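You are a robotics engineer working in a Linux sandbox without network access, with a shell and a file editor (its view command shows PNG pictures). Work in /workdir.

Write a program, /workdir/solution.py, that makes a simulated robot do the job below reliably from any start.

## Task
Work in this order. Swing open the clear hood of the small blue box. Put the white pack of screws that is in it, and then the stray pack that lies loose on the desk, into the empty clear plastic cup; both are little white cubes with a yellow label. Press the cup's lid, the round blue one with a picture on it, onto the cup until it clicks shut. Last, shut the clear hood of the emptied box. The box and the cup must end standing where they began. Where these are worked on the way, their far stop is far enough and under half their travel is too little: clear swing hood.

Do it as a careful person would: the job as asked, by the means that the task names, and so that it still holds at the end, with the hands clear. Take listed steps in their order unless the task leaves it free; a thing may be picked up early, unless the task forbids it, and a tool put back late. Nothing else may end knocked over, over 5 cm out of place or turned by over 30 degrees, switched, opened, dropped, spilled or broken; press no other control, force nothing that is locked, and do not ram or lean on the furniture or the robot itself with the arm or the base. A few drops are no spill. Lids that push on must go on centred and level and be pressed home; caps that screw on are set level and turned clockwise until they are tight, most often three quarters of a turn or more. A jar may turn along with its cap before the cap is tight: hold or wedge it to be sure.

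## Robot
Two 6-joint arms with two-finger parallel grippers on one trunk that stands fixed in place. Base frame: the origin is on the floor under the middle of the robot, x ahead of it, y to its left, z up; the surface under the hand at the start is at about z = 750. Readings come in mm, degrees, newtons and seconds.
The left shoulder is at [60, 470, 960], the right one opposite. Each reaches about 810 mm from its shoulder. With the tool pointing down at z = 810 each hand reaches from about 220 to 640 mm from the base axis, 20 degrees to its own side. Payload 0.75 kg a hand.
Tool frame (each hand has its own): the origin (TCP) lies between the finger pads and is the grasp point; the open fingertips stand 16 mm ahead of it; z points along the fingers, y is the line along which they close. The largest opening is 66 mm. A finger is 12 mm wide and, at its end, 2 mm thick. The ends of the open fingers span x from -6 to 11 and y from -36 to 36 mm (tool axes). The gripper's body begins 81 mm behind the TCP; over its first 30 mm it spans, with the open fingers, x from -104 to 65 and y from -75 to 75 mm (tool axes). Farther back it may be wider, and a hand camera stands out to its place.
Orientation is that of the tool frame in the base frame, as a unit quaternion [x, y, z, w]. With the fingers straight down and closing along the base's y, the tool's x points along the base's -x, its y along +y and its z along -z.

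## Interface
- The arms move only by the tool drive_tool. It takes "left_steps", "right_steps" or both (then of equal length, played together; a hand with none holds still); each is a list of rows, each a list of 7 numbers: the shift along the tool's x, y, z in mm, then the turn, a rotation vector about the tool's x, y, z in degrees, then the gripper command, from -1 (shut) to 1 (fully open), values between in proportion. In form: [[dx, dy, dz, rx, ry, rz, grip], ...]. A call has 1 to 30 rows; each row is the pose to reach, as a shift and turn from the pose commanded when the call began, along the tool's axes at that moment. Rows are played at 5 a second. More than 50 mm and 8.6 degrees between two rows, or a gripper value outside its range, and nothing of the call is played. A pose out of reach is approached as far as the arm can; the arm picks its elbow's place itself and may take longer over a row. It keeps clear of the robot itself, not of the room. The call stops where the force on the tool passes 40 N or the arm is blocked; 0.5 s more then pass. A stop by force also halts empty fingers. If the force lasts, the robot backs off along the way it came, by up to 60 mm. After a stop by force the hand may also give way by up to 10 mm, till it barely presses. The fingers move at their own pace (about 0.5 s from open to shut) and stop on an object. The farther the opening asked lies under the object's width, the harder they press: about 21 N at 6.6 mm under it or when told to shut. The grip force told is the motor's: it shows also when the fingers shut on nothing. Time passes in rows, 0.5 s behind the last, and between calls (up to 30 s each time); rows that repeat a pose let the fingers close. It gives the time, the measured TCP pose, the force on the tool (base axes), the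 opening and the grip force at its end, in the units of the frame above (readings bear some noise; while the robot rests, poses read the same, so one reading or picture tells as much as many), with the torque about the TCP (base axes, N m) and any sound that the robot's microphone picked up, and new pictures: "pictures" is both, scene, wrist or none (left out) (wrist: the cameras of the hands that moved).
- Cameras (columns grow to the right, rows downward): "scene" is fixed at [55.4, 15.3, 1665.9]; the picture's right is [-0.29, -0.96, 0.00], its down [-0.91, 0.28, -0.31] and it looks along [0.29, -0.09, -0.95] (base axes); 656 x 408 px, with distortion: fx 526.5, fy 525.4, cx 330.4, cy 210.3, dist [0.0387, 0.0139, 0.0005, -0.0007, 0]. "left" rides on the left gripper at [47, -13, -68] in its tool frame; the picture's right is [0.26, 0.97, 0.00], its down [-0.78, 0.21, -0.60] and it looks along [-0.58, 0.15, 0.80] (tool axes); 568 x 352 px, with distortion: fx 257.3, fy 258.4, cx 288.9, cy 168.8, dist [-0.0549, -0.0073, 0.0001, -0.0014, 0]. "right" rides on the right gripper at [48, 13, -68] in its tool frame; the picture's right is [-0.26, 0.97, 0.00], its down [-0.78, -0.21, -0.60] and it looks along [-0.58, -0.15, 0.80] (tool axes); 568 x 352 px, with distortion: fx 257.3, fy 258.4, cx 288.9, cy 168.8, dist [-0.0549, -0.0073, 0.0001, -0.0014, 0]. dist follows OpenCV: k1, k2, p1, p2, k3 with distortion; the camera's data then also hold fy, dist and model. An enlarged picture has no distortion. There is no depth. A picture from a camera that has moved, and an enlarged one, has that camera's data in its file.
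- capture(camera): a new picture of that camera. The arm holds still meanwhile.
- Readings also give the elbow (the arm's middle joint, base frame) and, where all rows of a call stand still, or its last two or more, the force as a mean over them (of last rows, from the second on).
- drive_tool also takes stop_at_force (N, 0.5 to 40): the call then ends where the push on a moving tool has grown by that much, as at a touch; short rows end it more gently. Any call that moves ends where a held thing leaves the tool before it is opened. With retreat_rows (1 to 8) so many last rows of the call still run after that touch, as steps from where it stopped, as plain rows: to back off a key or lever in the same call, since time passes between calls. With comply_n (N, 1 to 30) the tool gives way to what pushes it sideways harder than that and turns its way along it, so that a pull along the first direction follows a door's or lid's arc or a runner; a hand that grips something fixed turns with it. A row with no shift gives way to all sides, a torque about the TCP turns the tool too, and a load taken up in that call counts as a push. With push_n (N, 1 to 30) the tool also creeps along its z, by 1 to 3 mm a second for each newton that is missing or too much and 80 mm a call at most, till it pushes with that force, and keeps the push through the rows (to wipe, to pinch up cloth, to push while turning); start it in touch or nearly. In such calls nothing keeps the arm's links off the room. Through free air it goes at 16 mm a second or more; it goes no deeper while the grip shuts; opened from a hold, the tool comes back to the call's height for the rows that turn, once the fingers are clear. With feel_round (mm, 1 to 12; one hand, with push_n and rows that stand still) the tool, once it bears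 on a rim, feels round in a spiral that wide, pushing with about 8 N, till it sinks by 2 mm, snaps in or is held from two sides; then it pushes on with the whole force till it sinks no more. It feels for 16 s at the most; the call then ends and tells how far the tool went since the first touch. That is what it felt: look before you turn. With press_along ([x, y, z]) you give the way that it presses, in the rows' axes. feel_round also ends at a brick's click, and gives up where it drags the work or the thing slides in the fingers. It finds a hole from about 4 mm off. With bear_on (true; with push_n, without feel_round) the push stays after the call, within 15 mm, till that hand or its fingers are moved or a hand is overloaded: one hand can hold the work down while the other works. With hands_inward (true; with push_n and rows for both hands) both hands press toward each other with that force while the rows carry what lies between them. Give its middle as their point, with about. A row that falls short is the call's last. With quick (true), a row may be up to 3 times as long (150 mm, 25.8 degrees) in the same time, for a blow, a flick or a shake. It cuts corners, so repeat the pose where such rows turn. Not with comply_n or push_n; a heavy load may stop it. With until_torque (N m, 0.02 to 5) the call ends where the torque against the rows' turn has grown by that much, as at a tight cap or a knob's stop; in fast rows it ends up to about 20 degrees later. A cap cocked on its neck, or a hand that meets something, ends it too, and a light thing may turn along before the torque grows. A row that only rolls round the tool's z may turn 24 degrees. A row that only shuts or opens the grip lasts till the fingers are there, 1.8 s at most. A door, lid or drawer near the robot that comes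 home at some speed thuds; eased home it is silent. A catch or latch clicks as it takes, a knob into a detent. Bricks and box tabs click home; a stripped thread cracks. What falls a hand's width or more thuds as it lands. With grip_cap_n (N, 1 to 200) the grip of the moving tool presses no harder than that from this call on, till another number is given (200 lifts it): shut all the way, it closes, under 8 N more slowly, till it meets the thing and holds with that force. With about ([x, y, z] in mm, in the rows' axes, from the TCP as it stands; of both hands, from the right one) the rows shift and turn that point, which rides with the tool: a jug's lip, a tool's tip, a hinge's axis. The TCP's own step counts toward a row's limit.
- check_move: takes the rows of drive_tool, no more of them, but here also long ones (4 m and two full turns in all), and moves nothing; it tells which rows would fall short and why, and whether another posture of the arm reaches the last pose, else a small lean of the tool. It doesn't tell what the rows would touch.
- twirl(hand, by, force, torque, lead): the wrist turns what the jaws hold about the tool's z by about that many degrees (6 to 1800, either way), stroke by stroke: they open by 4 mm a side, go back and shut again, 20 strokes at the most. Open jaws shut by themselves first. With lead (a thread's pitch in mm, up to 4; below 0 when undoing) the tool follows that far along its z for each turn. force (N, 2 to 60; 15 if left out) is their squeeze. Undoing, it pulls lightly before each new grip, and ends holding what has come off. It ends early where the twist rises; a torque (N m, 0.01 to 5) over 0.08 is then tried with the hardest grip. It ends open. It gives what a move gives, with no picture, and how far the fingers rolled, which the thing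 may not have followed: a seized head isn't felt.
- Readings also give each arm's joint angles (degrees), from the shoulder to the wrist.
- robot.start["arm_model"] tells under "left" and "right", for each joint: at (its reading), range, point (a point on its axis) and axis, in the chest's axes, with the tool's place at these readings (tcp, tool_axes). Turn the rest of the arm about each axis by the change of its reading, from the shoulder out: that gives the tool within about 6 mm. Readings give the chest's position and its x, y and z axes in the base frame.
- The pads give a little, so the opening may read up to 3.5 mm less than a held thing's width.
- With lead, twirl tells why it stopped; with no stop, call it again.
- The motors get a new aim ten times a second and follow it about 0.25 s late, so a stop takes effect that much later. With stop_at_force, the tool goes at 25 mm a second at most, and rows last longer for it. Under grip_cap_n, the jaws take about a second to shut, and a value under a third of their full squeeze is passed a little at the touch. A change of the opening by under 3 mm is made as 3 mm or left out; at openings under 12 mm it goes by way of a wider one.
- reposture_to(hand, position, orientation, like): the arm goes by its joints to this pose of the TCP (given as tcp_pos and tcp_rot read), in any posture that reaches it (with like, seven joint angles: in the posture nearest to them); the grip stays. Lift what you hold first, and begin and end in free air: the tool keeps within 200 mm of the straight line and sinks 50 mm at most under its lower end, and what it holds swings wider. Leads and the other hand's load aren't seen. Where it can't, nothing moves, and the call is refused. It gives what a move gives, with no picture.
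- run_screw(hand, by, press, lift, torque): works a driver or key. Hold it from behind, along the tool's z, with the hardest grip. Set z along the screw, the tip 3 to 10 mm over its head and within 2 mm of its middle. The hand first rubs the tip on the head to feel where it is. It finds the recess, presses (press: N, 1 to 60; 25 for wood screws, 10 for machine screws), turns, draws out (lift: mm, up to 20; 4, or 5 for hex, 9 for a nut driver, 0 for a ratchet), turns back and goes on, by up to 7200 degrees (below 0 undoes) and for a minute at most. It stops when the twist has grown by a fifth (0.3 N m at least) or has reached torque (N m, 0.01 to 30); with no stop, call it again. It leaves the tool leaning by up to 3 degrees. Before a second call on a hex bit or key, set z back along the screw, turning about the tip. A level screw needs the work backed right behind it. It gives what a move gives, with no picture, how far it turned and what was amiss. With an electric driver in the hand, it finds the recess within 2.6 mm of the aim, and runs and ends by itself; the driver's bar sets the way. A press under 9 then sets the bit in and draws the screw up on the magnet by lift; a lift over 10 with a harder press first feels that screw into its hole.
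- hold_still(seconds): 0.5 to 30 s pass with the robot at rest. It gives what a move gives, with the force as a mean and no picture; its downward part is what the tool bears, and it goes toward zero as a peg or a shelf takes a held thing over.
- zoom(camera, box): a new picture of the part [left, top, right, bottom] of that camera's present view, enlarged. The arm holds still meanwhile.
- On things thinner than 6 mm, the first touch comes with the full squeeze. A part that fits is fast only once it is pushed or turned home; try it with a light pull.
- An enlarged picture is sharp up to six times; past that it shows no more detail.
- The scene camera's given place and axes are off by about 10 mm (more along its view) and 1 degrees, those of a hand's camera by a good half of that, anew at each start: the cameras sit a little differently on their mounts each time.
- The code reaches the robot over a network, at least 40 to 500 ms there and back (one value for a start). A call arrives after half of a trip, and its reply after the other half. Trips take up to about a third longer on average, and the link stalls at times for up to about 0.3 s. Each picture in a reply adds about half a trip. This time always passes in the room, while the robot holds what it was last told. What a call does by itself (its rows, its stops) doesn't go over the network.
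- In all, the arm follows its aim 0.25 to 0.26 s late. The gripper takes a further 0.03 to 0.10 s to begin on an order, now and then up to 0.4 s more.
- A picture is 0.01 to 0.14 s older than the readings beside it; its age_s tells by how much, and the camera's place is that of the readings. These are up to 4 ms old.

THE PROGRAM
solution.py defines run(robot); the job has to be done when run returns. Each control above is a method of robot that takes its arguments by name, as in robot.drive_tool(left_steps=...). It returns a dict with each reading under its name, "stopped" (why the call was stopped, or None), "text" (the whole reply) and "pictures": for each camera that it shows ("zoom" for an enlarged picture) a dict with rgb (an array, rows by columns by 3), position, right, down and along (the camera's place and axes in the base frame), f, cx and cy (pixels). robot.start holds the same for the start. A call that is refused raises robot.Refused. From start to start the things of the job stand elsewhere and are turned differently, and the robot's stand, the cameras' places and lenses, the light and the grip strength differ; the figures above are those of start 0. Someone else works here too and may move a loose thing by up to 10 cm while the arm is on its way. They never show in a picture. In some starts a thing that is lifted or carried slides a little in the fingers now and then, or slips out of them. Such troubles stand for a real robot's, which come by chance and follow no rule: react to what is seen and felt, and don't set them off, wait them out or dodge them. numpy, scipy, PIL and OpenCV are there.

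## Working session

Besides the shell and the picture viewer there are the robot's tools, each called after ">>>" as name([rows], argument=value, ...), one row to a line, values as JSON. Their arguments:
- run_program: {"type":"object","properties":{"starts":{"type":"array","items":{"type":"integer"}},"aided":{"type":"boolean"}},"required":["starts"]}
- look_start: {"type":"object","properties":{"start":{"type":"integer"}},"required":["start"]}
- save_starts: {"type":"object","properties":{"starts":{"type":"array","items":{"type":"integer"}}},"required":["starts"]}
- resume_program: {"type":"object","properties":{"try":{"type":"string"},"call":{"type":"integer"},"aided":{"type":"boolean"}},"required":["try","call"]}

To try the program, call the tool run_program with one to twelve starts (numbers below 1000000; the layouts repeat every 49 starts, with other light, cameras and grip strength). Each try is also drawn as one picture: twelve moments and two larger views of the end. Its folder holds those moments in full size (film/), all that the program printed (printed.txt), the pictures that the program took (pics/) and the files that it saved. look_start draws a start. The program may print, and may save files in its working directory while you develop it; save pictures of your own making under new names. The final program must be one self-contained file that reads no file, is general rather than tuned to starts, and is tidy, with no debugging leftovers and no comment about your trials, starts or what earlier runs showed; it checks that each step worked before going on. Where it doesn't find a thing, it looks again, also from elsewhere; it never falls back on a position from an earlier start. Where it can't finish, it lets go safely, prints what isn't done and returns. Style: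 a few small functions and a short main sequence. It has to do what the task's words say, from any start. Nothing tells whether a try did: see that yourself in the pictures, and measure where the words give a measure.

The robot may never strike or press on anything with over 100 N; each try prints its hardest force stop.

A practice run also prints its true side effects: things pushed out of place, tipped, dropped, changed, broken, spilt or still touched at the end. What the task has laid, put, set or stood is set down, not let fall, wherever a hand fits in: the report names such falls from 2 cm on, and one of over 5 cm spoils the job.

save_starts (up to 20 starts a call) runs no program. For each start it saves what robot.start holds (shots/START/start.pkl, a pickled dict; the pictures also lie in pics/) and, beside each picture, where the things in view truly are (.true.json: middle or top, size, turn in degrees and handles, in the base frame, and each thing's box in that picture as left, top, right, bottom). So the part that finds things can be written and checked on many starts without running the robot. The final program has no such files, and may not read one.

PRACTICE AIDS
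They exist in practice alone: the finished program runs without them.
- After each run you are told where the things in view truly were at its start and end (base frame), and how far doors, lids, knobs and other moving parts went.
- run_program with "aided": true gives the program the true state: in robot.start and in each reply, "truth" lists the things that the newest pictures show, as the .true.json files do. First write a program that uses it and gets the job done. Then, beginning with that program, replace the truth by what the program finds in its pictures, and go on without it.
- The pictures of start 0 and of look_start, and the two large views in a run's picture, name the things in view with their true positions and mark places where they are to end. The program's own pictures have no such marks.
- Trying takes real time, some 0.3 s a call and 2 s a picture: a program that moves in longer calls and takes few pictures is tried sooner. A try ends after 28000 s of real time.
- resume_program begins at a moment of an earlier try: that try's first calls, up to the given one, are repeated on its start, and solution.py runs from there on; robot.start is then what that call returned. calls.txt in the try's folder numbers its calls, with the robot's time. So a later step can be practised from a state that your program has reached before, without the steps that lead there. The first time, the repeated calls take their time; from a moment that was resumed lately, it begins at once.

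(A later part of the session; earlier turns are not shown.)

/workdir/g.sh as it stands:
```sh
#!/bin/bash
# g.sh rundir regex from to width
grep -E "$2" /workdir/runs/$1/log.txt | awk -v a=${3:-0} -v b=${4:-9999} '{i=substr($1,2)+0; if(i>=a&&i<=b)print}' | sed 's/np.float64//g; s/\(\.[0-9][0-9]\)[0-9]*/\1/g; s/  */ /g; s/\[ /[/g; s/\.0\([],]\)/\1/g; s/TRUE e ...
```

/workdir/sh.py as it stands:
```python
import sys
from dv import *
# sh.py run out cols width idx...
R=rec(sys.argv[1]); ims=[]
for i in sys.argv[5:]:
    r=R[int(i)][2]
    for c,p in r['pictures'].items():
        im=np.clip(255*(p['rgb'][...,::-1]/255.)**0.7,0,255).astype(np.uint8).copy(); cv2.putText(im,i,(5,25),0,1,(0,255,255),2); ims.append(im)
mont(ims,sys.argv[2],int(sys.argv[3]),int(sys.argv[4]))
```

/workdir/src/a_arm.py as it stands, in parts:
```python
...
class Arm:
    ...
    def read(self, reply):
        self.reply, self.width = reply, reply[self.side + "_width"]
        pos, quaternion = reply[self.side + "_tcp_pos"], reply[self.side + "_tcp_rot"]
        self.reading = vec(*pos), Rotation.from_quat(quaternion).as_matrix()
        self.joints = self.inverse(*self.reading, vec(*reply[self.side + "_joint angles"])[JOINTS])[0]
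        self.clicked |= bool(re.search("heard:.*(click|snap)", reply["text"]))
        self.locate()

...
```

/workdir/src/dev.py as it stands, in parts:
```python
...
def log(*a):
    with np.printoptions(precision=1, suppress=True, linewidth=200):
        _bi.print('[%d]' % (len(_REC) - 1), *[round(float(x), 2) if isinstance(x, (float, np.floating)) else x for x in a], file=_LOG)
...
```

```bash
cd /workdir && ./g.sh 052_start1129 "incup|TROUBLE|survey|sight cup" 0 260 200 | head -40; grep -h "way home" runs/052*/log.txt | sed 's/  */ /g' | cut -c1-90
```

```text
[15] survey box 758.0 [463.9 66.4 755.7] [10.9 11.6 12.3 18.3 60.7 61.6] e [-8.1 -8.6] -0.0
[15] survey lid 866.0 [431.2 -252.2 864.9] [20.7 26.3 32.5 42. 42.2 64.8] e [1.2 -2.2] 
[15] survey cup 839.5 [432.4 -13.2 838.9] [23.3 23.4 33.6 46.7 47.2 66.6] e [-4.6 -7.2] 
[15] survey stray 771.5 [381.2 -287.6 771. ] [29.9 38.4 41. 55.6 55.8 55.9] e [2.2 -2.6] 
[47] survey box 758.0 [461.1 69.9 758. ] [22. 29.2 32.3 33.1 43.4 60.1] e [-10.9 -5.1] -0.0
[47] survey lid 866.0 [427.1 -251.9 864.5] [28.7 31.6 33. 78.3 80.1 83.5] e [-2.9 -1.9] 
[47] survey cup 839.5 [431.6 -8.8 841.6] [28.2 30.6 32.6 34.4 58.8 63. ] e [-5.4 -2.8] 
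[47] survey stray 771.5 [374.9 -283.3 771.9] [40.5 51.8 60.2 71.6 80. 82.9] e [-4.1 1.7] 
[61] left sight cup [449.3 4.3 841. ] [-0.5 -0.4 -0. ] [] 0.71
[68] right sight cup [436.6 -13.2 839.2] [-1.6 -1. -0.1] [] 0.68
[70] right sight cup [435.7 -6. 838.4] [-0.9 0.1 -0. ] [] 0.63
[73] right sight cup [438.1 -2.8 838.6] [-0.1 -0.3 0. ] [] 0.54
[83] right sight cup [430.7 -53.2 839.9] [-0.2 0.3 -0. ] [] 0.68
[190] right sight cup [434.4 -55.6 840.4] [-0.6 -0.3 -0. ] [] 0.69
[192] right sight cup [433.1 -54.9 839.3] [-0.6 -0.4 -0. ] [] 0.61
[200] right sight cup [433. -55.8 838.8] [1.5 -0.2 0. ] [] 0.7
[201] incup 0.63 0.42 [('hood', 72, [459, 74, 788]), ('screws', [430, -56, 782], 7), ('cup', [431, -56, 795], 0), ('screws', [379, -285, 761], 0), ('lid', [430, -250, 863], 0)]
[201] TROUBLE the pack is not in the cup [('hood', 72, [459, 74, 788]), ('screws', [430, -56, 782], 7), ('cup', [431, -56, 795], 0), ('screws', [379, -285, 761], 0), ('lid', [430, -250, 863], 0)]
[214] survey box 758.0 [450.9 65.5 756.1] [11. 11.8 15.3 18.1 56.5 56.8] e [-8.1 -8.5] 72.0
[214] survey lid 866.0 [431.1 -252.2 864.9] [22.4 32.7 33.3 42.1 42.3 64.7] e [1.1 -2.2] 
[214] survey cup 839.5 [427.4 -62.6 838.4] [17.3 22.2 25.4 31. 46.5 65.6] e [-3.6 -6.6] 
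[214] survey stray 775.5 [380.9 -288.3 775. ] [63.9 64.5 65.3 71.2 72. 72.1] e [1.9 -3.3] 
[214] survey pack 775.5 [444. 125.8 775.7] [47.2 47.5 47.7 48.2 49.3 49.8] e [14. 181.8] 
[246] survey box 758.0 [468.3 89.4 758.5] [20. 23.7 32.8 39.4 47.6 60.2] e [9.3 15.4] 72.0
[246] survey lid 866.0 [433. -250. 864.3] [28.3 30.9 34.1 76.4 80.1 82.6] e [3. 0.] 
[246] survey cup 839.5 [444.6 -40. 838.7] [25.7 28.2 28.8 29.1 43.8 44. ] e [13.6 16. ] 
[246] survey stray 771.5 [381.1 -285.9 772.3] [38.4 51.9 60. 81.8 82.7 83.4] e [2.1 -0.9] 
[246] survey pack 771.5 [604. -318.8 770.4] [25.7 41.7 46. 51.9 59.4 60. ] e [225. -33.8] 
[236] way home [-3.9 8.8 -3.5] [ 2.7 0.8 -1.1] 0.87 0.73
[278] way home [-3.9 8.8 -3.5] [ 2.7 0.8 -1.1] 0.87 0.73
[322] way home [ 13.1 107.6 -3.5] [-17. 111.3 -4.3] 0.86 0.71
[365] way home [ 13.1 107.6 -3.5] [-17. 111.3 -4.3] 0.86 0.71
[391] way home [29.2 -5.4 -3.5] [-2.8 -4.3 -4.1] 0.88 0.71
[226] way home [88. 29. -3.5] [89.2 39.7 -2.2] 0.88 0.67
[251] way home [ -0.2 -14.3 -3.5] [ 0.7 -2.6 -1.3] 0.89 0.67
[294] way home [ -0.2 -14.3 -3.5] [ 0.7 -2.7 -1.3] 0.89 0.67
[332] way home [ 44. 110.5 -3.5] [ 49.3 131.8 -4. ] 0.88 0.65
[370] way home [ 44. 110.5 -3.5] [ 49.3 131.8 -4. ] 0.88 0.65
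[398] way home [ 4.8 -9.5 -3.5] [ 0.3 -0.3 -4.3] 0.88 0.65
[224] way home [33. 60.1 -3.5] [42.4 65. -5.1] 0.86 0.72
[264] way home [33. 60.1 -3.5] [42.4 65. -5.1] 0.86 0.72
[291] way home [-8.5 -8.7 -3.5] [ 0.8 -1.8 -4.9] 0.88 0.72
[324] way home [ 49.4 131.7 -3.5] [ 37.2 147.7 -3.1] 0.88 0.68
[364] way home [ 49.4 131.7 -3.5] [ 37.1 147.7 -3.2] 0.88 0.68
[389] way home [ 8.3 -1.9 -3.5] [ 1.9 1.5 -3.1] 0.87 0.68
```

```bash
cd /workdir; ./g.sh 052_start1154 "survey|sight (lid|cup|shut)|  ->" 258 301 150 | head -24; echo; ./g.sh 052_start1153 "sight cup|  ->.*|TROUBLE" 118 165 210 | grep -A1 -E "cup|TROU" | cut -c1-200 | head -14; grep -h "incup" runs/0[345]*/log.txt | awk '{print ($3>$4?$3:$4)}' | sort -n | head -12 | tr '\n' ' '; python sh.py 052_start1129 v/a.png 3 420 200 201 192
```

```text
[272] survey box 758.0 [546.9 51.5 759.4] [12.9 21.4 30.2 31.5 34.8 54.2] e [16.9 -14.5] 72.0
[272] survey lid 866.0 [436.1 -145.3 863.9] [20. 22. 22.6 26.3 58.7 80.2] e [7.1 -12.3] 
[276] -> [542.3 74.2 758. ] off [-0.1 0.3 -0.2 -1.5 -2.7 1.3] e [12.3 8.2] 72.0
[279] -> [543.7 72.6 758. ] off [-0.1 0.3 -0.2 -1.5 -2.8 1.4] e [13.7 6.6] 72.0
[287] right sight shut cup [431.7 -143.3 843. ] [-2.3 3.9 -0. ] [] 0.8
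[287] -> [431.9 -141.1 843. ] off [0.3 0.1 0.2 -3.6 0.4 -4.5] e [2.9 -8.1] 
[290] right sight shut cup [431. -142. 843.9] [-2. 4.3 -0. ] [] 0.85
[290] -> [430.9 -142.1 843. ] off [0.3 -0. 0.4 -3.5 0.2 -4.4] e [1.9 -9.1] 
[292] right sight shut cup [430.8 -142.1 843.9] [-2. 4. -0.] [] 0.87
[292] -> [431.1 -141.8 843. ] off [0.3 -0. 0.4 -3.5 0.1 -4.4] e [2.1 -8.8] 
[298] right sight shut cup [431. -141.8 843.8] [-1.9 3.8 -0.1] [] 0.81
[298] -> [431.3 -141.5 843. ] off [0.3 -0. 0.4 -3.5 0. -4.4] e [2.3 -8.5] 

[128] right sight cup [359.7 4.2 841.9] [-0.2 -2.7 -0.2] [] 0.34
[128] TROUBLE the cup is not where it was [('hood', 72, [511, 124, 788]), ('screws', [346, -25, 924], 2), ('cup', [358, -6, 795], 0), ('screws', [253, -131, 761], 0), ('lid', [480, -200, 863], 0)]
0.21 0.23 0.25 0.32 0.46 0.5 0.56 0.57 0.57 0.58 0.59 0.59 
```

View /workdir/v/a.png

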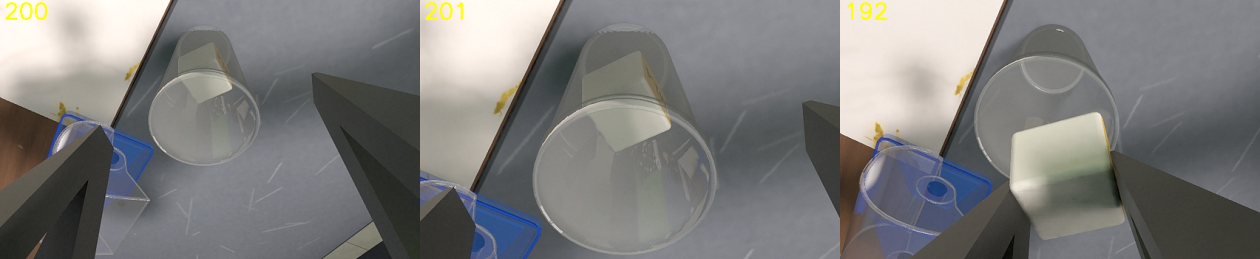

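```bash
cd /workdir && ./g.sh 052_start1154 "right (move|grip)" 293 301 130; ./g.sh 052_start1154 "  ->" 215 245 110|tail -2; ./g.sh 052_start1154 "twist|STOP|eased|freed|touch|  ->" 55 84 170 | head -14; python - <<'E'
import glob,re
for d in sorted(glob.glob('/workdir/runs/0[345]*'))[:]:
    if d.split('/')[-1]<'037': continue
    try: L=open(d+'/log.txt').read().split('\n')
    except Exception: continue
    for k,l in enumerate(L):
        if '] incup' in l:
            s=[x for x in L[k-3:k] if 'sight cup' in x]; m=float(s[-1].split()[-1]) if s else -1; a,b=map(float,l.split()[2:4])
            z=sorted(int(float(x)) for x in re.findall(r"'screws', \[[^,]*,[^,]*, ([\d.]+)\]",l))
            if max(a,b)<.74 or m<.5 or (z[-1:]>[795] and b<a+.05): print(d[-13:],'cup',m,a,b,z)
E
python sh.py 052_start1154 v/a.png 3 420 292 298 234
```

```text
[293] right move [416.5 -156.6 867. ] err [4.8 5.8 20.7] [2. -2.1 0.5] F [11.8 12.1 2.3] w 66.1
[294] right move [416.5 -156.6 850. ] err [7.3 6.7 31.5] [2.6 -2.9 -0.3] F [1.8 1.2 5.8] w 66.1
[295] right move [416.5 -156.6 850. ] err [7.2 6.8 29.2] [2.6 -2.9 -0.3] F [-5.3 -6. 2.7] w 66.1
[296] right move [416.5 -156.6 850. ] err [5.5 5.5 29.9] [2.3 -2.5 -0. ] F [-0.8 -1.7 3.7] w 66.1
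[297] right move [416.5 -156.6 850. ] err [6.9 6.5 30.7] [2.7 -3. 0. ] F [4. 3.6 6.1] w 66.1
[299] right move [433.5 -139.3 850. ] err [6.5 9. 34. ] [2.9 -3.1 0. ] F [-13.8 -13. -1. ] w 66.1
[300] right grip 0 16 -> 0.0 6.6
[301] right move [437.1 -132. 943.3] err [3.4 2.2 29.4] [2.4 -3. -0.1] F [-1.6 -0.3 -8.9] w 0.0
[224] -> [428.6 -260.4 866. ] off [0.3 -0.1 0.4 -3.6 0.5 -4. ] e [-1.4 -10.4] 
[227] -> [428.5 -260.6 866. ] off [0.3 -0.1 0.4 -3.6 0.6 -4. ] e [-1.5 -10.6] 
[59] -> [485.3 76.5 758. ] off [-0. 0.3 -0.1 -1.4 -3.6 1. ] e [13.3 1.5] -0.0
[62] -> [485.5 77.9 758. ] off [-0. 0.3 -0. -1.5 -3.5 1. ] e [13.5 2.9] -0.0
[65] touch 24.0 [-0.6 0.4 -0.6] 59.8 [1.5 -1.1 12. ]
[67] twist 24.0 14.0 [-0.7 0.5 -0.5] 59.5 [6.4 -9.6 18.5] [('hood', -0, [470, 75, 788])]
[68] twist 20.8 16.5 [-1. 0.7 0.9] 58.1 [-8.7 9.4 16.6] [('hood', 0.1, [471, 75, 788])]
[69] STOPPED stopped in row 2 (left hand): the force on the tool passed its limit at 40 N (the readings are from after the stop); the commanded pose is now the measured o
[70] eased 64.0 [('hood', 5.8, [468, 76, 788])]
[71] freed 66.1 [('hood', 5.7, [468, 76, 788])]
[74] -> [478.6 79. 758. ] off [-0.1 0.3 -0. -1.7 -3.7 0.9] e [12.6 2. ] 6.8
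[77] touch 24.0 [-0.4 1.1 -1.5] 60.9 [5.5 -8.7 14.3]
[79] twist 24.0 18.0 [-3. 0.5 -1.4] 60.9 [-13.2 12.1 20.7] [('hood', 13.9, [467, 76, 788])]
[80] twist 20.8 20.5 [-2. 0.7 -1.6] 61.2 [-10.2 11. 18.8] [('hood', 17.1, [467, 75, 788])]
[81] twist 17.6 23.0 [-1.9 0.8 -1.8] 61.2 [-11.6 11.6 20.6] [('hood', 20.3, [467, 75, 788])]
[82] twist 14.4 25.5 [-1.8 1.1 -1.9] 61.2 [-12.5 11.3 21.5] [('hood', 23.6, [467, 75, 788])]
s/037_start11 cup -1 0.86 0.58 [761, 782]
s/037_start11 cup -1 0.19 0.21 [781, 806]
s/037_start13 cup -1 0.87 0.52 [761, 784]
s/037_start13 cup -1 0.28 0.46 [761, 771]
/040_start502 cup 0.16 0.11 0.23 [763, 781]
/040_start514 cup 0.4 0.25 0.19 [763, 782]
052_start1129 cup 0.7 0.63 0.42 [761, 782]
052_start1154 cup 0.46 0.72 0.25 [761, 782]
```

View /workdir/v/a.png

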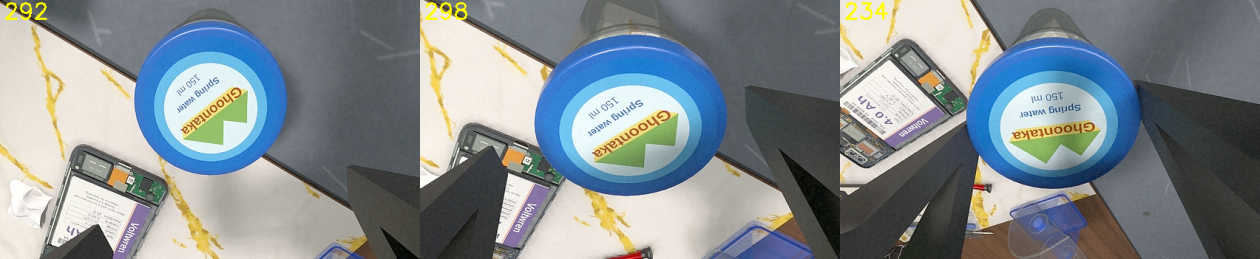

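```bash
cd /workdir && wc -l src/* && cat src/0_head* src/a_arm*
```

```text
    6 src/0_head.py
  229 src/a_arm.py
  163 src/b_see.py
  110 src/c_things.py
  123 src/d_hand.py
   35 src/dev.py
  700 src/e_job.py
  106 src/old_b_see.py
  314 src/old_e_job.py
   24 src/x_util.py
 1810 total
"""Open the box's hood, put both packs of screws into the cup, press the lid on, and shut the hood.

Things are found by fitting their outlines to the pictures: roughly in the scene camera, then closely
in the camera of the hand that works on them. The left hand works the hood and empties the box, the
right one fills and shuts the cup. A cup that stands in the way is set aside and brought back.
"""
import re
from collections import namedtuple
from contextlib import suppress
from copy import copy
from itertools import islice, product

import cv2
import numpy as np
from scipy.ndimage import gaussian_filter
from scipy.optimize import least_squares
from scipy.spatial.transform import Rotation

DESK = 750.0
MOUNT = (173.0, 839.0)      # front and top of the stand that the arms are fixed to, and keep clear of
CRUISE = DESK + 180         # height of the TCP on its way over the things
UP = np.array([0.0, 0.0, 1.0])
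TIP = np.array([3.2, 0.0, 16.0])    # between the fingertips, in the tool's axes
OPEN = 66.0
SPAN = (565.0, 585.0)       # from shoulder to wrist: at ease, and at the most
JOINTS = [0, 1, 3, 4, 5, 6]
# Degrees by which each joint trails its command, going up and going down.
FRICTION = {1: np.array([.12, .6, .45, .15, .15, .15]), -1: -np.array([.12, 1.35, .45, .15, .25, .15])}
PLAY = np.array([0.8, 0.7, 1.0, 2.2, 1.8, 3.5])     # degrees by which the joints may be off their readings
STIFFNESS = 80.0            # of a joint: N mm of work per degree, for each degree that it is held back


class Trouble(Exception):
    """A step could not be done."""


class Slip(Trouble):
    """A thing has left the fingers."""


def must(value, complaint):
    if value is None or np.isscalar(value) and not value:
        raise Trouble(complaint)
    return value


def vec(*values):
    return np.array(values, float)


def unit(v):
    return v / np.linalg.norm(v, axis=-1, keepdims=True)


def apart(a, b):
    """Distance seen from above."""
    return np.linalg.norm(np.asarray(a)[..., :2] - np.asarray(b)[..., :2], axis=-1)


def at_height(point, z):
    return vec(point[0], point[1], z)


def heading(direction):
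    return np.degrees(np.arctan2(direction[1], direction[0]))


def turn(rotvec):
    return cv2.Rodrigues(np.radians(vec(*rotvec)))[0]


def turn_of(matrix):
    return Rotation.from_matrix(matrix).as_rotvec(degrees=True)


def attitude(yaw, pitch=0.0):
    """Tool axes with the camera looking toward yaw and the fingers down, then leant that way by pitch."""
    return turn([0, 0, yaw]) @ turn([0, -pitch, 0]) @ np.diag([-1.0, 1, -1])


def easing(steps):
    """Parts of a way, none longer than one of so many steps, slowing toward the end."""
    return 1 - np.linspace(1, 0, int(1.3 * steps) + 2)[1:] ** 1.3


# ---------------------------------------------------------------- arms

class Arm:
    """Moves one soft arm, leading each joint by its friction.

    reading and aim are poses as the motors know them. The joints are truly off by offsets,
    which gives the tool's true pose, pos and rot.
    """

    def __init__(self, robot, side):
        self.robot, self.side = robot, side
        self.model = robot.start["arm_model"][side]
        self.chest = vec(*robot.start["chest position"])
        self.shoulder = self.chest + self.model["point"][1]
        self.wrist = np.array(self.model["tool_axes"]) @ (vec(*self.model["point"][5]) - self.model["tcp"])
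        self.lead, self.offsets = dict(FRICTION), np.zeros(6)
        self.opening, self.load, self.clicked = OPEN, None, False
        self.read(robot.start)
        self.aim = self.reading

    def read(self, reply):
        self.reply, self.width = reply, reply[self.side + "_width"]
        pos, quaternion = reply[self.side + "_tcp_pos"], reply[self.side + "_tcp_rot"]
        self.reading = vec(*pos), Rotation.from_quat(quaternion).as_matrix()
        self.joints = self.inverse(*self.reading, vec(*reply[self.side + "_joint angles"])[JOINTS])[0]
        self.clicked |= bool(re.search("heard:.*(click|snap)", reply["text"]))
        self.locate()

    def locate(self):
        self.pos, self.rot, self.jacobian = self.forward(self.joints + self.offsets)

    def forward(self, joints):
        """Tool pose and Jacobian (mm and degrees per degree) at these joint angles."""
        rot, shift, axes, points = np.eye(3), self.chest, [], []
        for j, angle in zip(JOINTS, joints):
            axis, point = unit(vec(*self.model["axis"][j])), vec(*self.model["point"][j])
            axes.append(rot @ axis)
            points.append(rot @ point + shift)
            step = turn(axis * (angle - self.model["at"][j]))
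            shift, rot = shift + rot @ (point - step @ point), rot @ step
        pos = rot @ self.model["tcp"] + shift
        jacobian = np.c_[np.radians(np.cross(axes, pos - points)), axes].T
        return pos, rot @ np.transpose(self.model["tool_axes"]), jacobian

    def inverse(self, pos, rot, joints=None):
        """Joint angles for a pose, the Jacobian there, and by how much they miss it."""
        joints = vec(*self.model["at"])[JOINTS] if joints is None else joints
        for _ in range(40):
            now, axes, jacobian = self.forward(joints)
            miss = np.r_[pos - now, turn_of(rot @ axes.T)]
            if np.linalg.norm(miss) < 0.02:
                break
            step = np.linalg.solve(jacobian.T @ jacobian + 1e-3 * np.eye(6), jacobian.T @ miss)
            joints = np.clip(joints + step / max(1, np.abs(step).max() / 15),
                             *np.array(self.model["range"])[JOINTS].T)
        return joints, jacobian, np.linalg.norm(miss)

    def span(self, pos, rot):
        return np.linalg.norm(pos + rot @ self.wrist - self.shoulder)

    def reaches(self, pos, rot, span=SPAN[-1]):
        """Is the pose within reach, with the elbow and the wrist well bent?"""
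        if self.span(pos, rot) > span:
            return False
        joints, _, miss = self.inverse(pos, rot)
        return miss < 0.5 and 20 < joints[4] < 118 and abs(joints[5]) < 166

    def drawn_in(self, pos, rot):
        """A place brought toward the shoulder till the arm is at ease; stretched, it reads false forces."""
        arm = pos + rot @ self.wrist - self.shoulder
        excess = np.linalg.norm(arm[:2]) - np.sqrt(SPAN[0] ** 2 - arm[2] ** 2)
        return pos - max(excess, 0) * unit(at_height(arm, 0))

    def bearing(self, point):
        return heading(point - self.shoulder)

    def send(self, poses, **options):
        """Command these poses, with one more wherever two lie too far apart for a row."""
        steps = []
        for (before, axes), (pos, rot) in zip([self.aim] + poses, poses):
            twist = turn_of(rot @ axes.T)
            if np.linalg.norm(pos - before) > 48 or np.linalg.norm(twist) > 8.3:
                steps.append(((before + pos) / 2, turn(twist / 2) @ axes))
            steps.append((pos, rot))
        for first in range(0, len(steps), 30):
            part, (pos, rot) = steps[first:first + 30], self.aim
            rows = [[*(rot.T @ (p - pos)), *turn_of(rot.T @ r), self.opening / 33 - 1] for p, r in part]
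            self.read(self.robot.drive_tool(**{self.side + "_steps": np.array(rows).tolist()}, **options))
            self.aim = part[-1]
            stop = self.reply["stopped"] or "out of reach" in self.reply["text"] and "out of reach"
            if stop:
                self.aim = self.reading
            if self.load and self.width < self.load.width - 8:
                name, self.load = self.load.name, None
                raise Slip(f"the {name} has slipped from the fingers")
            if stop:
                must("left the tool" in stop, f"the {self.side} arm was stopped: {stop}")
                return self.send(steps[first + int(re.search(r"\d+", stop)[0]):], **options)

    def lag(self):
        """How far each joint trails its command."""
        return self.inverse(*self.aim, self.joints)[0] - self.joints

    def follow(self, poses, push=None, **options):
        """Pass through the poses, bearing down with push newtons; in free air, learn the joints' friction."""
        joints = mark = self.joints + self.offsets
        lead, run, commands = np.clip(self.lag(), -2.5, 2.5), np.zeros(6), []
        for pos, rot in poses:
            joints, jacobian, miss = self.inverse(pos, rot, joints)
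            must(miss < 10, f"the {self.side} arm does not reach that far")
            change = np.where(np.abs(joints - mark) > 0.06, joints - mark, 0)
            run, mark = np.where(run * change < 0, change, run + change), mark + change
            strain = -(push or 0) * jacobian[2] / STIFFNESS
            if push is not None:
                lead = np.where(run == 0, 0, lead)
            for way in (1, -1):
                lead = np.where(np.where(change == 0, strain, change) * way > 0.05, self.lead[way], lead)
            commands.append(self.forward(joints - self.offsets + lead + strain)[:2])
        self.send(commands + commands[-1:], **options)
        if push is None:
            for way in (1, -1):
                lag = np.clip(self.lag(), FRICTION[way] - 0.6, FRICTION[way] + 0.6)
                self.lead[way] = np.where(run * way > 0, 0.4 * self.lead[way] + 0.6 * lag, self.lead[way])

    def swing(self, pos, rot, **options):
        """Go to a pose with all joints turning evenly, which keeps the whole way within reach."""
        start, poses = self.joints + self.offsets, []
        change = self.inverse(pos, rot)[0] - start
        for part in easing(max(np.linalg.norm(change) / 5.5, np.linalg.norm(pos - self.pos) / 30)):
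            point, axes, _ = self.forward(start + part * change)
            poses.append((at_height(point, max(point[2], min(self.pos[2], pos[2]) - 5)), axes))
        self.follow(poses, **options)
        log(self.side, 'swing', pos, 'err', self.pos - pos, 'low', min(p[2] for p, _ in poses)) #DBG

    def move(self, pos, rot=None, step=20, within=np.inf):
        """Go straight to a pose, and correct till the reading is within so many mm of it."""
        rot = self.rot if rot is None else rot
        for _ in range(4):
            shift, twist = pos - self.pos, turn_of(rot @ self.rot.T)
            parts = easing(max(np.linalg.norm(shift) / step, np.linalg.norm(twist) / 5))
            self.follow([(self.pos + shift * part, turn(twist * part) @ self.rot) for part in parts])
            log(self.side, 'move', pos, 'err', self.pos - pos, turn_of(self.rot @ rot.T), 'F', vec(*self.reply[self.side + '_contact_force']), 'w', self.width) #DBG
            if np.linalg.norm(self.pos - pos) < within:
                break

    def grip(self, opening, force=200):
        self.opening = opening
        self.send([self.aim] * (4 if force == 200 else 9), grip_cap_n=force)
        log(self.side, 'grip', opening, force, '->', self.width, self.reply[self.side + '_gripper_force']) #DBG
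        return self.width
```

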